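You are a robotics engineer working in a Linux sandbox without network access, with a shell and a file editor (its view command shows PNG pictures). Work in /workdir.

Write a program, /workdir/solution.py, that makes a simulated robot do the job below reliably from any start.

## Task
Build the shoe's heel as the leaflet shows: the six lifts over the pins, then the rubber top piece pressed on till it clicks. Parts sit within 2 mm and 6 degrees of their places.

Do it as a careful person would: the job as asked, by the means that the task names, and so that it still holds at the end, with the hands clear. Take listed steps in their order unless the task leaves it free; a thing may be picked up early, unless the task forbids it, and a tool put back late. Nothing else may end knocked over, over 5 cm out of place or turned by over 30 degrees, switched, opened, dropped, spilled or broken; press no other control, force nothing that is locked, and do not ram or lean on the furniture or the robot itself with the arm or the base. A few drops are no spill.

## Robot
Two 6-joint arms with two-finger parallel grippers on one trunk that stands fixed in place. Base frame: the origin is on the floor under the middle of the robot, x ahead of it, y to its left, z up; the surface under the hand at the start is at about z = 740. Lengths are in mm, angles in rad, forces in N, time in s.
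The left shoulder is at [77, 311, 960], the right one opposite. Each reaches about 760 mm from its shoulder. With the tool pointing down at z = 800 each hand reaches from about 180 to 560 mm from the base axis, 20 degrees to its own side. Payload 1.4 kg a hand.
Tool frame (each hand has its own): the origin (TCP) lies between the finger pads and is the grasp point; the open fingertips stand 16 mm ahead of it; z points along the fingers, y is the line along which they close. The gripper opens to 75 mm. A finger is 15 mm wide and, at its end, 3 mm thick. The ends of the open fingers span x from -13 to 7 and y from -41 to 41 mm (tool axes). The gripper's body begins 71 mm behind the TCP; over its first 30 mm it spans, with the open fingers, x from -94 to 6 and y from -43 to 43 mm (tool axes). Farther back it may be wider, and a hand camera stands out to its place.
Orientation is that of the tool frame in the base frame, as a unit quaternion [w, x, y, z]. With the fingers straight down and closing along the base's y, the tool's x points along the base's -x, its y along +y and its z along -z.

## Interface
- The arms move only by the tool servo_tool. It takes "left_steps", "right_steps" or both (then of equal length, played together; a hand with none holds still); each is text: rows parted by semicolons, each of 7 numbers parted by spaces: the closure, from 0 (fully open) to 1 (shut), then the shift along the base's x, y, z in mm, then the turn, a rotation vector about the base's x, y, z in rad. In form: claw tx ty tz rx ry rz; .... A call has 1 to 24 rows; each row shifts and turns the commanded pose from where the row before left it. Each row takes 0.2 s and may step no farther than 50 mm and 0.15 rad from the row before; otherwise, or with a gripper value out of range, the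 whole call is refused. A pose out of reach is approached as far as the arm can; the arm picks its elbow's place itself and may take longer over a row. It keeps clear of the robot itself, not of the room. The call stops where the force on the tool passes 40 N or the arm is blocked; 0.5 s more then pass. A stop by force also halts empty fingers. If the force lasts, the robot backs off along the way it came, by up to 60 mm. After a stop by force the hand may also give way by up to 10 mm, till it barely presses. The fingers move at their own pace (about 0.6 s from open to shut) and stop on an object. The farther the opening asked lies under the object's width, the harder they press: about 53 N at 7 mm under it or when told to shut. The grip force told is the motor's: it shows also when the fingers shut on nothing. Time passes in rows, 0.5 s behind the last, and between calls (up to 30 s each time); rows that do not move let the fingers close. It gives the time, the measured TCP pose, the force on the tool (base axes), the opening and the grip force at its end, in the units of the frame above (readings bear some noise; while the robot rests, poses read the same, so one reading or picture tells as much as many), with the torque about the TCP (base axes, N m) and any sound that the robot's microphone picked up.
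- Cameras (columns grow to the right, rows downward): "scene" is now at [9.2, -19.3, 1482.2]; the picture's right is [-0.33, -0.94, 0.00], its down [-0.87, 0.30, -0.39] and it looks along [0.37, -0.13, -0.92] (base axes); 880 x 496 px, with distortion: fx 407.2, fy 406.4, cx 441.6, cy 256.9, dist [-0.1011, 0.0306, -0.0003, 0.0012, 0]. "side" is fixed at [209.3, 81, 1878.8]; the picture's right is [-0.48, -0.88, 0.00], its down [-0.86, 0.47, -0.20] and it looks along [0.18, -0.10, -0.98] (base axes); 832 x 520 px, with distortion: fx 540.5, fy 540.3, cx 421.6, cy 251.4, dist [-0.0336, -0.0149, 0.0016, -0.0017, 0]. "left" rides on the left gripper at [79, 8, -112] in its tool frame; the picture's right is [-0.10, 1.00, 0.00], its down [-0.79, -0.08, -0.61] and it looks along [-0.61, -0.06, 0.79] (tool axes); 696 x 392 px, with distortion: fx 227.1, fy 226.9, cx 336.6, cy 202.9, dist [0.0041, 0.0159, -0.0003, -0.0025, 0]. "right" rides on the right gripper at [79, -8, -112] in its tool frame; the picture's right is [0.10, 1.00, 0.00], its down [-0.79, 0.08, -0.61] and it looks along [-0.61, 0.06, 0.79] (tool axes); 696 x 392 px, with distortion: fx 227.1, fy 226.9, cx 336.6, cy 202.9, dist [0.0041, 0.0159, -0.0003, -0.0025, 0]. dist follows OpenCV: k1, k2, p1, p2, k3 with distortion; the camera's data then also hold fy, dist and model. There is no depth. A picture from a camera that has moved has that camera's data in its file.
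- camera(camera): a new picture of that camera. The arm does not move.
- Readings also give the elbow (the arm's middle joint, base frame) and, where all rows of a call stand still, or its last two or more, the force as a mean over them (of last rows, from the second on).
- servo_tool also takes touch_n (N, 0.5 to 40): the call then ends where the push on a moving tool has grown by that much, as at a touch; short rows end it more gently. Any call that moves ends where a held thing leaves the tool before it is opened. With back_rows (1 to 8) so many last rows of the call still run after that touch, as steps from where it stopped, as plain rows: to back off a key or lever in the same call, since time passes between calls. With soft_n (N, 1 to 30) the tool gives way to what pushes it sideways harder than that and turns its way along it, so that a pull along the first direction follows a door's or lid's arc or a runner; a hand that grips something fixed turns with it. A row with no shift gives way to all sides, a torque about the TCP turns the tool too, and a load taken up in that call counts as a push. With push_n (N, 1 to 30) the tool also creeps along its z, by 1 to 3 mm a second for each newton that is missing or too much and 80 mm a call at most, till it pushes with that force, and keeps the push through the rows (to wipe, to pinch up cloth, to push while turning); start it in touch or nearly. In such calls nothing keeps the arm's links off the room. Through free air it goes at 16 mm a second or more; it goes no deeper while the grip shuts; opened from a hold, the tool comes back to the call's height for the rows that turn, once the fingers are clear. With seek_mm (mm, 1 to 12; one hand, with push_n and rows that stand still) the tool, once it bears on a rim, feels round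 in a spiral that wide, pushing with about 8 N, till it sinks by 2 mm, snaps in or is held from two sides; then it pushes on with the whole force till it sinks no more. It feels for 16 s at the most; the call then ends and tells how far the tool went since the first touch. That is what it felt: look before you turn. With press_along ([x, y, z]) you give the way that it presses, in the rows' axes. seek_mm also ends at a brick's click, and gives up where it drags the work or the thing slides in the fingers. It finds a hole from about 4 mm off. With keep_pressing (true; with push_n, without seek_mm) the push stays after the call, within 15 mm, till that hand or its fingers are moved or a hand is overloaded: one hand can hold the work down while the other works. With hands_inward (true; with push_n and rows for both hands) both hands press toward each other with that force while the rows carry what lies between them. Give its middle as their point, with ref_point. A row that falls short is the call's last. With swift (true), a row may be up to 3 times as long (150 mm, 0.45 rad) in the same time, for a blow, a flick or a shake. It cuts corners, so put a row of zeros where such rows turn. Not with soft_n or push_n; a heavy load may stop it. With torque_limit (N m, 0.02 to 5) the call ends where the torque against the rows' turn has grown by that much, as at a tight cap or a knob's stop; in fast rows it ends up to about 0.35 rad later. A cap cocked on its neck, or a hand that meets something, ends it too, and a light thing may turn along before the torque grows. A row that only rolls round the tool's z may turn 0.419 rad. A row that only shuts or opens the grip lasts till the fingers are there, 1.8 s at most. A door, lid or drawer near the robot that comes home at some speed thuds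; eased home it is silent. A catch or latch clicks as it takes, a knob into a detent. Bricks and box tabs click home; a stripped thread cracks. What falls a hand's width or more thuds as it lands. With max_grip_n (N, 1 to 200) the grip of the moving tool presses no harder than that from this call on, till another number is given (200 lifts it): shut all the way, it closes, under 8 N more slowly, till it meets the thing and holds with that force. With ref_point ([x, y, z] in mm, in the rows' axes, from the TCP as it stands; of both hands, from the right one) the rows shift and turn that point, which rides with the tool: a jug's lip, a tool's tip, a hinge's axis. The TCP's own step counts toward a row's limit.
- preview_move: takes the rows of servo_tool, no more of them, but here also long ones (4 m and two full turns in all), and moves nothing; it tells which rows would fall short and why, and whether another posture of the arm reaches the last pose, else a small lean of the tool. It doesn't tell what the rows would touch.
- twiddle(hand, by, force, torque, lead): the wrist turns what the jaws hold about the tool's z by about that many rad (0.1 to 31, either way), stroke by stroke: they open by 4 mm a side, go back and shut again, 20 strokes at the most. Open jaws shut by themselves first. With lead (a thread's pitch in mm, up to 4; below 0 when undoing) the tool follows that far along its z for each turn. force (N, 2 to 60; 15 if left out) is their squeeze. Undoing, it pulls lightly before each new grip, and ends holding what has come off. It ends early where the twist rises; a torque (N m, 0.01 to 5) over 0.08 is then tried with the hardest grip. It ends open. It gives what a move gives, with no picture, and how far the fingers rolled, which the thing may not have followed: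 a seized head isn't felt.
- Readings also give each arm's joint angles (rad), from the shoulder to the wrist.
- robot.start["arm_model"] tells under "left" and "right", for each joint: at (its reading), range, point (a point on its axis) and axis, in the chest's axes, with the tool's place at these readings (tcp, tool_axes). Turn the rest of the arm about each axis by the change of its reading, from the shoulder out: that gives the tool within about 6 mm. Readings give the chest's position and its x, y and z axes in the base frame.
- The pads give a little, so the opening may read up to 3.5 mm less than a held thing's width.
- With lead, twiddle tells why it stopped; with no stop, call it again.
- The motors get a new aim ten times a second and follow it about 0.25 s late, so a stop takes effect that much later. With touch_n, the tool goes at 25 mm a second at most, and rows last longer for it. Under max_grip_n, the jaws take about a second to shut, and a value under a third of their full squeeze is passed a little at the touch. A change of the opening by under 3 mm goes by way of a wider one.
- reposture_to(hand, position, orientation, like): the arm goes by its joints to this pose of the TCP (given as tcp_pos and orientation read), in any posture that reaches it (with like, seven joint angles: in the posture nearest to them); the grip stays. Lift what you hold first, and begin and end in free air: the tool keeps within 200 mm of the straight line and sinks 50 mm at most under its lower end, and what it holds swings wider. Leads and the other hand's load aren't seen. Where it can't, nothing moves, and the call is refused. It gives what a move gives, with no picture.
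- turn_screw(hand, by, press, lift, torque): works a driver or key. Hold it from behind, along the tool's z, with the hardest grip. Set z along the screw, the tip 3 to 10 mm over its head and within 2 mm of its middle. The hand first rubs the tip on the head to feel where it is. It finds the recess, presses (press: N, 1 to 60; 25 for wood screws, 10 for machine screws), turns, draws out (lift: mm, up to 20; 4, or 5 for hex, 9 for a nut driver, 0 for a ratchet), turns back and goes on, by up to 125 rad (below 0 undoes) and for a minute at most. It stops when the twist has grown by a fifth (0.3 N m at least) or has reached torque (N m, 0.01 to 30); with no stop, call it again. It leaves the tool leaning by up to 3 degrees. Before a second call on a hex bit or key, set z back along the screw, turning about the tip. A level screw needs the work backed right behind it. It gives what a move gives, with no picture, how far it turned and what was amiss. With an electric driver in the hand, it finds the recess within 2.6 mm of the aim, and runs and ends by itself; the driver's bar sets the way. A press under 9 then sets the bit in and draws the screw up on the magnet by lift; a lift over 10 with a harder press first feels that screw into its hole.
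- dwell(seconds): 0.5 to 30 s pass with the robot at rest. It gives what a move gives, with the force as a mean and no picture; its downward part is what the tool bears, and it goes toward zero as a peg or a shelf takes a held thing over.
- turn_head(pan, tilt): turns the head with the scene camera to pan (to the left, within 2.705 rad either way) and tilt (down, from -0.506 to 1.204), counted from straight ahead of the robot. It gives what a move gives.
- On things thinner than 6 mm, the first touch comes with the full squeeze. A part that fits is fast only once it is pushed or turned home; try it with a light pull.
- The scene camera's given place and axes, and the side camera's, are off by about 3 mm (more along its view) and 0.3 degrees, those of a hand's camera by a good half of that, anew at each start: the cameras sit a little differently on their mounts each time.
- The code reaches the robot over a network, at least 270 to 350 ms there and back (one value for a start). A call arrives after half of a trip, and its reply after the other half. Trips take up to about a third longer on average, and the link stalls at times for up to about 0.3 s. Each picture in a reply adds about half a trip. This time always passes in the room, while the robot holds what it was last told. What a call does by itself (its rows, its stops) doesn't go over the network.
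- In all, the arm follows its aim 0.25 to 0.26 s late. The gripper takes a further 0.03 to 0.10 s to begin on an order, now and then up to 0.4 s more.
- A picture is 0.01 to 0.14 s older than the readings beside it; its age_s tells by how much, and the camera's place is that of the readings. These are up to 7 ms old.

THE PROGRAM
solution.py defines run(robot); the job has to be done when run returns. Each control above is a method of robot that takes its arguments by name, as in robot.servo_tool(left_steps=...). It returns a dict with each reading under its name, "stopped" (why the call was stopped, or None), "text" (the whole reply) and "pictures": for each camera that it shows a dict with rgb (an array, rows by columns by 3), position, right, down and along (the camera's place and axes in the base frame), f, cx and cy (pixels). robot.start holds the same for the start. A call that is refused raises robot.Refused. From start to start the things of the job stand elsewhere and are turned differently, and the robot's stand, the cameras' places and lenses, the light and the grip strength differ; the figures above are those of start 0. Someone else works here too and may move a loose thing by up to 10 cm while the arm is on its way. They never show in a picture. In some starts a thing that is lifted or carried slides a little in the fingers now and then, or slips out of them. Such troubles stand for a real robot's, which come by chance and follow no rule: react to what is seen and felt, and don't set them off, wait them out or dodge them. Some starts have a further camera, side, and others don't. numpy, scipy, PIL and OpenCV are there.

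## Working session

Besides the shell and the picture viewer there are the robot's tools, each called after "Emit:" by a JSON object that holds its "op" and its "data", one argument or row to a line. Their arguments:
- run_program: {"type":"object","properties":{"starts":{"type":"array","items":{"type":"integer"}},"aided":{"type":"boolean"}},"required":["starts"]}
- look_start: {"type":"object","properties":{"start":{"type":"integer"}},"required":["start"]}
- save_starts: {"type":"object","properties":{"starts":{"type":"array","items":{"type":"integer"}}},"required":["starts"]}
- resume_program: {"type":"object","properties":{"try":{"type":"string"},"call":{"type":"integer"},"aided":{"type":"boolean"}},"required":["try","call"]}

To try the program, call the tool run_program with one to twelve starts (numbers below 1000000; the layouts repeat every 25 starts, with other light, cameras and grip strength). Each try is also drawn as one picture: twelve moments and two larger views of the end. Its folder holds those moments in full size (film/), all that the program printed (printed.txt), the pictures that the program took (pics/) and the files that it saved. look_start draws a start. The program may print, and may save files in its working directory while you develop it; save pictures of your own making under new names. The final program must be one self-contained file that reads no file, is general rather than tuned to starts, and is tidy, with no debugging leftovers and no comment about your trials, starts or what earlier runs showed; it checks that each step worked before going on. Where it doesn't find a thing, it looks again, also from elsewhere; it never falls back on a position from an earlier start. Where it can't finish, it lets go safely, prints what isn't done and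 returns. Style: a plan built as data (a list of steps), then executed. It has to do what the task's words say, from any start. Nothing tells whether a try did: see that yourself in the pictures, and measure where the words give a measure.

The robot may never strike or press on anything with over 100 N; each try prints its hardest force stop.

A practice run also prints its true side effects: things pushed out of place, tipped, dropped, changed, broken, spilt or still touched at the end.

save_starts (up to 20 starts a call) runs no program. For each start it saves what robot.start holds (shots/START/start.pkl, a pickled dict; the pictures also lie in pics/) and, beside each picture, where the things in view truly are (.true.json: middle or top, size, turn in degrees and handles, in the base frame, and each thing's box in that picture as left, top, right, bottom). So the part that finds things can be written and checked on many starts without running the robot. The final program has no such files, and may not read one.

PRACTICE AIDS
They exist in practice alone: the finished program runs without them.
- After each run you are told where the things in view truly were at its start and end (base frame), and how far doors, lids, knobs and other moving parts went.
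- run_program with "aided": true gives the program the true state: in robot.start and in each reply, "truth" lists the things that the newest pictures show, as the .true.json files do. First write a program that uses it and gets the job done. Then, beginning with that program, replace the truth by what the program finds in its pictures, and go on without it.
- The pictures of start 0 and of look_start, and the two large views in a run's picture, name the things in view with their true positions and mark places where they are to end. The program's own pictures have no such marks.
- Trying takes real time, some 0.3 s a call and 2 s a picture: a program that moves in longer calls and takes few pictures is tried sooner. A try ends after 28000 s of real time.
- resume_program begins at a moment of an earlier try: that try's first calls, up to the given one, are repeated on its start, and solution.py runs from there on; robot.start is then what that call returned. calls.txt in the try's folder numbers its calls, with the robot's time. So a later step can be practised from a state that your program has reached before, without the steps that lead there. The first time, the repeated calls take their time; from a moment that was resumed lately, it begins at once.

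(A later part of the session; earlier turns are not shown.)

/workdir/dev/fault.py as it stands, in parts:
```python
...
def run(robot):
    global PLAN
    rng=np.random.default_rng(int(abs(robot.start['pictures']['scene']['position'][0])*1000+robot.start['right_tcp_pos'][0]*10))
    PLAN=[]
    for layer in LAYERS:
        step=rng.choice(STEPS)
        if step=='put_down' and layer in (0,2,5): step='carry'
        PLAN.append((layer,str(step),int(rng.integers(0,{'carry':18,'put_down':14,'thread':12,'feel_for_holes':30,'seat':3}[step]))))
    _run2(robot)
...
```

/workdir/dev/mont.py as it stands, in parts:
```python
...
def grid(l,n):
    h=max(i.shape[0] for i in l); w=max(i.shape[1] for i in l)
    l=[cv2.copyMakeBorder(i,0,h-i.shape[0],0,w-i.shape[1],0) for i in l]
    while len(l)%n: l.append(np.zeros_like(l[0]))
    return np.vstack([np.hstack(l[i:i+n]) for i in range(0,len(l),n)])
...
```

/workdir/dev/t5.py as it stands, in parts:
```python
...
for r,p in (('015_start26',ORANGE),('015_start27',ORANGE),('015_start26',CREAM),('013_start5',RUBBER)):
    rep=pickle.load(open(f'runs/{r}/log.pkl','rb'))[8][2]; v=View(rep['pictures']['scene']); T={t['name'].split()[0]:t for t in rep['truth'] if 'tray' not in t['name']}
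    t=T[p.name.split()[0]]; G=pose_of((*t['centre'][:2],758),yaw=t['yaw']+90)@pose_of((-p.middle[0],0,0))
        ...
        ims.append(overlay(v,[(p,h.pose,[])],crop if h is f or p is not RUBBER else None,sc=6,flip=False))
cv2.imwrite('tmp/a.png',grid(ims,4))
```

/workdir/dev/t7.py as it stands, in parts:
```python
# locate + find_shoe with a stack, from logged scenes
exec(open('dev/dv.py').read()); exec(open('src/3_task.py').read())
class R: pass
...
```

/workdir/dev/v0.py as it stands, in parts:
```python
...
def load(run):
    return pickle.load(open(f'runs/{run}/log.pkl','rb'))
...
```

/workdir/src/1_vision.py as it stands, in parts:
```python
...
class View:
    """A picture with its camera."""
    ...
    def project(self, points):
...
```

Emit:
{"op": "run_program", "data": {
  "starts": [0,1,2,3,4,5],
  "aided": true
}}

```text
start 0: the program ran to its end; ended at 596 s after 313 calls; force stops 0; side effects: none; picture: runs/016_start0/film.png
truly, at the start (base frame, mm): upturned shoe middle [575.0, -56.0, 820.0], turned -99.0 degrees; brown heel lift middle [524.0, -373.0, 761.0], turned -97.0 degrees; cream heel lift middle [458.0, 256.0, 761.0], turned -95.0 degrees; red heel lift middle [461.0, -261.0, 761.0], turned -90.0 degrees; blue heel lift middle [563.0, 177.0, 761.0], turned -88.0 degrees; green heel lift middle [472.0, 166.0, 761.0], turned -73.0 degrees; orange heel lift middle [552.0, -286.0, 761.0], turned -114.0 degrees; rubber top piece middle [553.0, 268.0, 762.0], turned -83.0 degrees; heel lift board middle [492.0, -317.0, 749.0], turned -105.0 degrees; cream tray middle [383.0, 735.0, 757.0], turned -90.0 degrees; heel lift board middle [508.0, 216.0, 749.0], turned -83.0 degrees
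truly, at the end (base frame, mm): upturned shoe middle [575.0, -56.0, 820.0], turned -99.0 degrees; brown heel lift middle [485.0, -42.0, 861.0], turned -99.0 degrees; cream heel lift middle [485.0, -42.0, 867.0], turned -99.0 degrees; red heel lift middle [486.0, -42.0, 873.0], turned -99.0 degrees; blue heel lift middle [488.0, -42.0, 879.0], turned -98.0 degrees; green heel lift middle [536.0, -108.0, 757.0], turned -155.0 degrees; orange heel lift middle [552.0, -286.0, 761.0], turned -114.0 degrees; rubber top piece middle [553.0, 268.0, 762.0], turned -83.0 degrees; heel lift board middle [492.0, -317.0, 749.0], turned -105.0 degrees; cream tray middle [383.0, 735.0, 757.0], turned -90.0 degrees; heel lift board middle [508.0, 216.0, 749.0], turned -83.0 degrees
FAULT bro carry 12 right [ 505. -308.  940.]
Setback: injected slip
FAULT cre thread 9 right [485. -38. 926.]
Setback: injected slip
FAULT red carry 15 right [ 431. -122.  939.]
Setback: injected slip
FAULT blu put_down 1 left [568. 173. 833.]
Setback: injected slip
FAULT gre thread 9 right [483. -38. 925.]
Setback: injected slip
Setback: the green lift is out of reach
Setback: the green lift is out of reach
Setback: the green lift is out of reach
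Setback: the green lift is out of reach
Setback: the green lift is out of reach
Setback: the green lift is out of reach
Setback: the green lift is out of reach
Not done: green lift, orange lift, rubber top piece
end: calls 313 t 595.3

start 1: the program ran to its end; ended at 829 s after 428 calls; force stops 0; side effects: none; picture: runs/016_start1/film.png
truly, at the start (base frame, mm): upturned shoe middle [575.0, -44.0, 820.0], turned -105.0 degrees; brown heel lift middle [539.0, -359.0, 761.0], turned -85.0 degrees; cream heel lift middle [466.0, 280.0, 761.0], turned -115.0 degrees; red heel lift middle [454.0, -261.0, 761.0], turned -78.0 degrees; blue heel lift middle [537.0, 169.0, 761.0], turned -108.0 degrees; green heel lift middle [449.0, 190.0, 761.0], turned -93.0 degrees; orange heel lift middle [548.0, -268.0, 761.0], turned -102.0 degrees; rubber top piece middle [560.0, 259.0, 762.0], turned -103.0 degrees; heel lift board middle [495.0, -310.0, 749.0], turned -93.0 degrees; cream tray middle [383.0, 735.0, 757.0], turned -90.0 degrees; heel lift board middle [500.0, 225.0, 749.0], turned -103.0 degrees
truly, at the end (base frame, mm): upturned shoe middle [575.0, -43.0, 820.0], turned -105.0 degrees; brown heel lift middle [486.0, -20.0, 861.0], turned -104.0 degrees; cream heel lift middle [487.0, -20.0, 867.0], turned -104.0 degrees; red heel lift middle [488.0, -20.0, 873.0], turned -103.0 degrees; blue heel lift middle [489.0, -20.0, 879.0], turned -103.0 degrees; green heel lift middle [490.0, -21.0, 885.0], turned -105.0 degrees; orange heel lift middle [491.0, -20.0, 891.0], turned -105.0 degrees; rubber top piece middle [491.0, -21.0, 899.0], turned -104.0 degrees; heel lift board middle [495.0, -310.0, 749.0], turned -93.0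 degrees; cream tray middle [383.0, 735.0, 757.0], turned -90.0 degrees; heel lift board middle [500.0, 225.0, 749.0], turned -103.0 degrees
FAULT bro feel_for_holes 14 right [491. -27. 914.]
Setback: injected slip
FAULT cre put_down 6 left [418. 149. 807.]
Setback: injected slip
FAULT red feel_for_holes 21 right [491. -28. 909.]
Setback: injected slip
FAULT blu put_down 2 left [540. 166. 850.]
Setback: injected slip
FAULT gre carry 10 right [409.  -8. 904.]
Setback: injected slip
FAULT ora feel_for_holes 28 right [492. -29. 914.]
Setback: injected slip
FAULT rub carry 2 right [360.  -7. 779.]
Setback: injected slip
end: calls 428 t 828.5

start 2: the program ran to its end; ended at 873 s after 434 calls; force stops 0; side effects: none; picture: runs/016_start2/film.png
truly, at the start (base frame, mm): upturned shoe middle [574.0, -13.0, 820.0], turned -91.0 degrees; brown heel lift middle [518.0, -376.0, 761.0], turned -96.0 degrees; cream heel lift middle [450.0, 258.0, 761.0], turned -88.0 degrees; red heel lift middle [453.0, -264.0, 761.0], turned -89.0 degrees; blue heel lift middle [563.0, 191.0, 761.0], turned -81.0 degrees; green heel lift middle [474.0, 170.0, 761.0], turned -66.0 degrees; orange heel lift middle [545.0, -288.0, 761.0], turned -113.0 degrees; rubber top piece middle [544.0, 281.0, 762.0], turned -76.0 degrees; heel lift board middle [505.0, 224.0, 749.0], turned -76.0 degrees; heel lift board middle [485.0, -320.0, 749.0], turned -104.0 degrees
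truly, at the end (base frame, mm): upturned shoe middle [574.0, -13.0, 820.0], turned -91.0 degrees; brown heel lift middle [483.0, -12.0, 861.0], turned -91.0 degrees; cream heel lift middle [484.0, -12.0, 867.0], turned 89.0 degrees; red heel lift middle [485.0, -12.0, 873.0], turned -91.0 degrees; blue heel lift middle [485.0, -11.0, 879.0], turned -91.0 degrees; green heel lift middle [486.0, -11.0, 885.0], turned -90.0 degrees; orange heel lift middle [487.0, -10.0, 898.0], turned -101.0 degrees; rubber top piece middle [544.0, 281.0, 762.0], turned -76.0 degrees; heel lift board middle [485.0, -320.0, 749.0], turned -104.0 degrees; cream tray middle [383.0, 735.0, 757.0], turned -90.0 degrees; heel lift board middle [505.0, 224.0, 749.0], turned -76.0 degrees
FAULT bro carry 13 right [ 486. -263.  913.]
Setback: injected slip
FAULT cre feel_for_holes 1 right [488.  -8. 926.]
Setback: injected slip
FAULT red feel_for_holes 25 right [488.  -9. 912.]
Setback: injected slip
FAULT blu feel_for_holes 20 right [487.  -8. 917.]
Setback: injected slip
FAULT gre carry 4 right [355.  26. 792.]
Setback: injected slip
FAULT ora feel_for_holes 8 right [488.  -6. 927.]
Setback: injected slip
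Setback: the orange lift is out of reach
Setback: the orange lift is out of reach
Setback: the orange lift is out of reach
Setback: the orange lift is out of reach
Setback: the orange lift is out of reach
Setback: the orange lift is out of reach
Setback: the orange lift is out of reach
Not done: orange lift, rubber top piece
end: calls 434 t 873.2

start 3: the program ran to its end; ended at 335 s after 173 calls; force stops 0; side effects: none; picture: runs/016_start3/film.png
truly, at the start (base frame, mm): upturned shoe middle [582.0, -55.0, 820.0], turned -96.0 degrees; brown heel lift middle [530.0, -351.0, 761.0], turned -79.0 degrees; cream heel lift middle [455.0, 262.0, 761.0], turned -97.0 degrees; red heel lift middle [436.0, -262.0, 761.0], turned -72.0 degrees; blue heel lift middle [556.0, 178.0, 761.0], turned -90.0 degrees; green heel lift middle [465.0, 172.0, 761.0], turned -75.0 degrees; orange heel lift middle [530.0, -259.0, 761.0], turned -96.0 degrees; rubber top piece middle [551.0, 270.0, 762.0], turned -85.0 degrees; cream tray middle [383.0, 735.0, 757.0], turned -90.0 degrees; heel lift board middle [482.0, -307.0, 749.0], turned -87.0 degrees; heel lift board middle [504.0, 220.0, 749.0], turned -85.0 degrees
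truly, at the end (base frame, mm): upturned shoe middle [583.0, -54.0, 820.0], turned -96.0 degrees; brown heel lift middle [492.0, -44.0, 861.0], turned -97.0 degrees; cream heel lift middle [414.0, -34.0, 743.0], turned -96.0 degrees; red heel lift middle [436.0, -262.0, 761.0], turned -72.0 degrees; blue heel lift middle [556.0, 178.0, 761.0], turned -90.0 degrees; green heel lift middle [465.0, 172.0, 761.0], turned -75.0 degrees; orange heel lift middle [530.0, -259.0, 761.0], turned -96.0 degrees; rubber top piece middle [551.0, 270.0, 762.0], turned -85.0 degrees; heel lift board middle [482.0, -307.0, 749.0], turned -87.0 degrees; cream tray middle [383.0, 735.0, 757.0], turned -90.0 degrees; heel lift board middle [504.0, 220.0, 749.0], turned -85.0 degrees
FAULT bro thread 4 right [496. -45. 928.]
Setback: injected slip
FAULT cre carry 12 right [421. -34. 934.]
Setback: injected slip
Setback: the cream lift is not held by its rim
Setback: the right arm stopped: stopped in row 5 (right hand): the held thing left the tool; the commanded pose is now the measured one
Setback: the cream lift is not held by its rim
Setback: the right arm stopped: stopped in row 5 (right hand): the held thing left the tool; the commanded pose is now the measured one
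Setback: the cream lift is not held by its rim
Setback: the right arm stopped: stopped in row 5 (right hand): the held thing left the tool; the commanded pose is now the measured one
Setback: the cream lift is not held by its rim
Setback: the right arm stopped: stopped in row 5 (right hand): the held thing left the tool; the commanded pose is now the measured one
Not done: cream lift, red lift, blue lift, green lift, orange lift, rubber top piece
end: calls 173 t 334.6

start 4: the program ran to its end; ended at 418 s after 233 calls; force stops 0; side effects: none; picture: runs/016_start4/film.png
truly, at the start (base frame, mm): upturned shoe middle [571.0, -61.0, 820.0], turned -96.0 degrees; brown heel lift middle [559.0, -366.0, 761.0], turned -66.0 degrees; cream heel lift middle [460.0, 273.0, 761.0], turned -108.0 degrees; red heel lift middle [446.0, -302.0, 761.0], turned -59.0 degrees; blue heel lift middle [544.0, 172.0, 761.0], turned -101.0 degrees; green heel lift middle [453.0, 182.0, 761.0], turned -86.0 degrees; orange heel lift middle [537.0, -277.0, 761.0], turned -83.0 degrees; rubber top piece middle [556.0, 263.0, 762.0], turned -96.0 degrees; heel lift board middle [502.0, -335.0, 749.0], turned -74.0 degrees; cream tray middle [383.0, 735.0, 757.0], turned -90.0 degrees; heel lift board middle [500.0, 223.0, 749.0], turned -96.0 degrees
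truly, at the end (base frame, mm): upturned shoe middle [571.0, -61.0, 820.0], turned -96.0 degrees; brown heel lift middle [480.0, -51.0, 861.0], turned -96.0 degrees; cream heel lift middle [483.0, -44.0, 892.0], turned 173.0 degrees; red heel lift middle [446.0, -302.0, 761.0], turned -59.0 degrees; blue heel lift middle [544.0, 172.0, 761.0], turned -101.0 degrees; green heel lift middle [453.0, 182.0, 761.0], turned -86.0 degrees; orange heel lift middle [537.0, -277.0, 761.0], turned -83.0 degrees; rubber top piece middle [556.0, 263.0, 762.0], turned -96.0 degrees; heel lift board middle [502.0, -335.0, 749.0], turned -74.0 degrees; cream tray middle [383.0, 735.0, 757.0], turned -90.0 degrees; heel lift board middle [500.0, 223.0, 749.0], turned -96.0 degrees
FAULT bro thread 1 right [485. -53. 948.]
Setback: injected slip
FAULT cre feel_for_holes 7 right [487. -55. 921.]
Setback: injected slip
Setback: the cream lift is not where it was seen
Setback: the cream lift is not to be seen
Setback: the cream lift is not to be seen
Setback: the cream lift is not to be seen
Setback: the cream lift is not to be seen
Setback: the cream lift is not to be seen
Setback: the cream lift is not to be seen
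Not done: cream lift, red lift, blue lift, green lift, orange lift, rubber top piece
end: calls 233 t 417.4

start 5: the program ran to its end; ended at 522 s after 259 calls; force stops 0; side effects: none; picture: runs/016_start5/film.png
truly, at the start (base frame, mm): upturned shoe middle [595.0, -27.0, 820.0], turned -90.0 degrees; brown heel lift middle [578.0, -372.0, 761.0], turned -74.0 degrees; cream heel lift middle [484.0, 277.0, 761.0], turned -95.0 degrees; red heel lift middle [475.0, -294.0, 761.0], turned -67.0 degrees; blue heel lift middle [588.0, 197.0, 761.0], turned -88.0 degrees; green heel lift middle [497.0, 187.0, 761.0], turned -73.0 degrees; orange heel lift middle [569.0, -281.0, 761.0], turned -91.0 degrees; rubber top piece middle [579.0, 289.0, 762.0], turned -83.0 degrees; cream tray middle [433.0, 735.0, 757.0], turned -90.0 degrees
truly, at the end (base frame, mm): upturned shoe middle [595.0, -27.0, 820.0], turned -90.0 degrees; brown heel lift middle [503.0, -27.0, 861.0], turned -90.0 degrees; cream heel lift middle [501.0, -32.0, 892.0], turned 77.0 degrees; red heel lift middle [475.0, -294.0, 761.0], turned -67.0 degrees; blue heel lift middle [588.0, 197.0, 761.0], turned -88.0 degrees; green heel lift middle [497.0, 187.0, 761.0], turned -73.0 degrees; orange heel lift middle [569.0, -281.0, 761.0], turned -91.0 degrees; rubber top piece middle [579.0, 289.0, 762.0], turned -83.0 degrees; heel lift board middle [526.0, -333.0, 749.0], turned -82.0 degrees; cream tray middle [433.0, 735.0, 757.0], turned -90.0 degrees; heel lift board middle [534.0, 237.0, 749.0], turned -83.0 degrees
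FAULT bro carry 4 right [ 582. -374.  804.]
Setback: injected slip
FAULT cre thread 6 right [504. -33. 916.]
Setback: injected slip
Setback: the cream lift is not where it was seen
Setback: the cream lift is not where it was seen
Setback: the cream lift is out of reach
Setback: the cream lift is not where it was seen
Setback: the cream lift is not where it was seen
Setback: the cream lift is out of reach
Setback: the cream lift is out of reach
Not done: cream lift, red lift, blue lift, green lift, orange lift, rubber top piece
end: calls 259 t 521.9
```

```bash
cd /workdir; export OMP_NUM_THREADS=1 OPENBLAS_NUM_THREADS=1; cat > dev/after.py <<'EOF'
# first right-hand picture and head crop after each given call
exec(open('dev/dv.py').read())
ims=[]
for a in sys.argv[1:]:
    r,c=a.split(':'); L=pickle.load(open(f'runs/{r}/log.pkl','rb')); c=int(c)
    i=next(i for i in range(c,len(L)) if L[i][0]=='camera' and L[i][1]['camera']=='right'); im=L[i][2]['pictures']['right']['rgb'][::-1,::-1,::-1][60:360,210:510]
    ims.append(cv2.putText(np.ascontiguousarray(im),f'{r} {i}',(3,14),0,0.5,(0,255,255),1))
    i=next((i for i in range(c,len(L)) if L[i][0]=='camera' and L[i][1]['camera']=='scene'),None)
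    if i:
        v=View(L[i][2]['pictures']['scene']); x,y=v.project(np.array([490,-40,820.])).astype(int)
        ims.append(cv2.resize(L[i][2]['pictures']['scene']['rgb'][y-60:y+60,x-60:x+60,::-1],(300,300),interpolation=cv2.INTER_CUBIC))
cv2.imwrite('tmp/a.png',grid(ims,4))
EOF
for s in 0 2 3 4 5; do echo "-- $s"; awk '/FAULT/{n=NR} {a[NR]=$0} END{for(i=n+2;i<=n+13;i++) print a[i]}' runs/016_start$s/out.txt | grep -v -E "^shoe|settle|== find" | cut -c1-150; done
```

```text
-- 0
Setback: injected slip
== free_hands None call 280
== fetch green lift call 287
locate green lift [ 538.99 -105.82  758.  ] [  0.   0. -65.] [0.79] true [536.0, -108.0, 757.0] -65 0
Setback: the green lift is out of reach
== free_hands None call 289
== fetch green lift call 291
locate green lift [ 538.99 -105.82  758.  ] [  0.   0. -65.] [0.78] true [536.0, -108.0, 757.0] -65 0
-- 2
== free_hands None call 352
== fetch orange lift call 359
locate orange lift [482.75  -7.95 889.  ] [ 0.   0.  -0.8] [0.  0.6] true [487.0, -10.0, 898.0] -11 15
  sight right [483.64  -4.03 899.68] [-2.9 13.5 -9.6] 0.92 true [487.0, -10.0, 898.0] -11 15
Setback: the orange lift is out of reach
== free_hands None call 363
== fetch orange lift call 370
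locate orange lift [482.75  -9.95 889.  ] [ 0.   0.  -0.8] [0.   0.61] true [487.0, -10.0, 898.0] -11 15
-- 3
== free_hands None call 88
== fetch cream lift call 95
locate cream lift [404.15 -36.01 758.  ] [ 0.  0. -5.] [0.89] true [414.0, -34.0, 743.0] -6 0
  sight right [414.76 -27.39 741.21] [ 1.7  0.8 -8.7] 0.80 true [414.0, -34.0, 743.0] -6 0
  sight right [415.18 -29.77 741.44] [ 1.7  0.9 -9.1] 0.59 true [414.0, -34.0, 743.0] -6 0
Setback: the cream lift is not held by its rim
-- 4
== free_hands None call 102
== fetch cream lift call 109
locate cream lift [-0.   -0.02  0.  ] [ 0.   0.  -6.2] [0. 0.] true [483.0, -44.0, 892.0] -97 90
locate cream lift [-0.   -0.02  0.  ] [ 0.   0.  -6.2] [0. 0. 0. 0.] true [483.0, -44.0, 892.0] -97 90
locate cream lift [-0.   -0.02  0.  ] [ 0.   0.  -6.2] [0.   0.   0.   0.   0.25 0.  ] true [483.0, -44.0, 892.0] -97 90
locate cream lift [-0.   -0.02  0.  ] [ 0.   0.  -6.2] [0.   0.   0.   0.   0.25 0.   0.   0.  ] true [483.0, -44.0, 892.0] -97 90
locate cream lift [-0.   -0.02  0.  ] [ 0.   0.  -6.2] [0.   0.   0.   0.   0.25 0.   0.   0.   0.   0.  ] true [483.0, -44.0, 892.0] -97 90
locate cream lift [-0.   -0.02  0.  ] [ 0.   0.  -6.2] [0.   0.   0.   0.   0.25 0.   0.   0.   0.   0.   0.   0.  ] true [483.0, -44.0, 892.0] -97 90
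locate cream lift [-0.   -0.02  0.  ] [ 0.   0.  -6.2] [0.   0.   0.   0.   0.25 0.   0.   0.   0.   0.   0.   0.   0.   0.  ] true [483.0, -44.0, 892
relay [(0, 'left', array([180.,  20., 180.]), '[350.   0. 740.] [ 0.   0.  -6.2]')]
-- 5
== free_hands None call 92
== fetch cream lift call 99
locate cream lift [-0. -0.  0.] [ 0.   0.  -0.2] [0. 0.] true [501.0, -32.0, 892.0] 167 90
locate cream lift [-0. -0.  0.] [ 0.   0.  -0.2] [0. 0. 0. 0.] true [501.0, -32.0, 892.0] 167 90
locate cream lift [-0. -0.  0.] [ 0.   0.  -0.2] [0. 0. 0. 0. 0. 0.] true [501.0, -32.0, 892.0] 167 90
locate cream lift [-0. -0.  0.] [ 0.   0.  -0.2] [0. 0. 0. 0. 0. 0. 0. 0.] true [501.0, -32.0, 892.0] 167 90
locate cream lift [-0. -0.  0.] [ 0.   0.  -0.2] [0. 0. 0. 0. 0. 0. 0. 0. 0. 0.] true [501.0, -32.0, 892.0] 167 90
locate cream lift [-0. -0.  0.] [ 0.   0.  -0.2] [0.  0.  0.  0.  0.  0.  0.  0.  0.  0.  0.4 0. ] true [501.0, -32.0, 892.0] 167 90
locate cream lift [570.15 -20.   879.  ] [ 0.   0.  -0.2] [0.   0.   0.   0.   0.   0.   0.   0.   0.   0.   0.4  0.   0.38 0.33] true [501.0, -32.0, 
relay [(np.float64(83.14775152479126), 'right', array([180.,  40.,  -0.]), '[350.   0. 740.] [  0.    0.  -60.2]')]
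```

```bash
cd /workdir; ls; wc -l src/* dev/*; cat build.sh
```

```text
__pycache__
build.sh
dev
pics
runs
shots
solution.py
src
start0
tmp
  480 src/1_vision.py
  178 src/2_motion.py
  442 src/3_task.py
   12 dev/after.py
   21 dev/dv.py
   42 dev/exp1.py
   23 dev/exp2.py
   20 dev/exp3.py
   13 dev/exp4.py
   13 dev/exp5.py
   31 dev/expbase.py
   21 dev/extract.py
   34 dev/fault.py
   27 dev/fitfinger.py
   58 dev/fitshoe.py
   40 dev/hook.py
   31 dev/kin.py
    9 dev/mkscenes.py
   18 dev/mont.py
   15 dev/stats.py
   19 dev/stats2.py
    8 dev/t1.py
   16 dev/t2.py
   30 dev/t3.py
    3 dev/t4.py
   12 dev/t5.py
   12 dev/t6.py
   18 dev/t7.py
   21 dev/t_dry.py
   15 dev/t_loc.py
   10 dev/t_mount.py
   12 dev/t_survey.py
   54 dev/v0.py
   25 dev/xlib.py
 1783 total
#!/bin/bash
# build.sh dev [extra files] | build.sh final
cd /workdir
if [ "$1" = final ]; then cat src/1_vision.py src/2_motion.py src/3_task.py | grep -v '#dbg$' > solution.py
else shift; cat src/1_vision.py src/2_motion.py src/3_task.py dev/hook.py "$@" > solution.py; fi
python -m py_compile solution.py && wc -l solution.py
```

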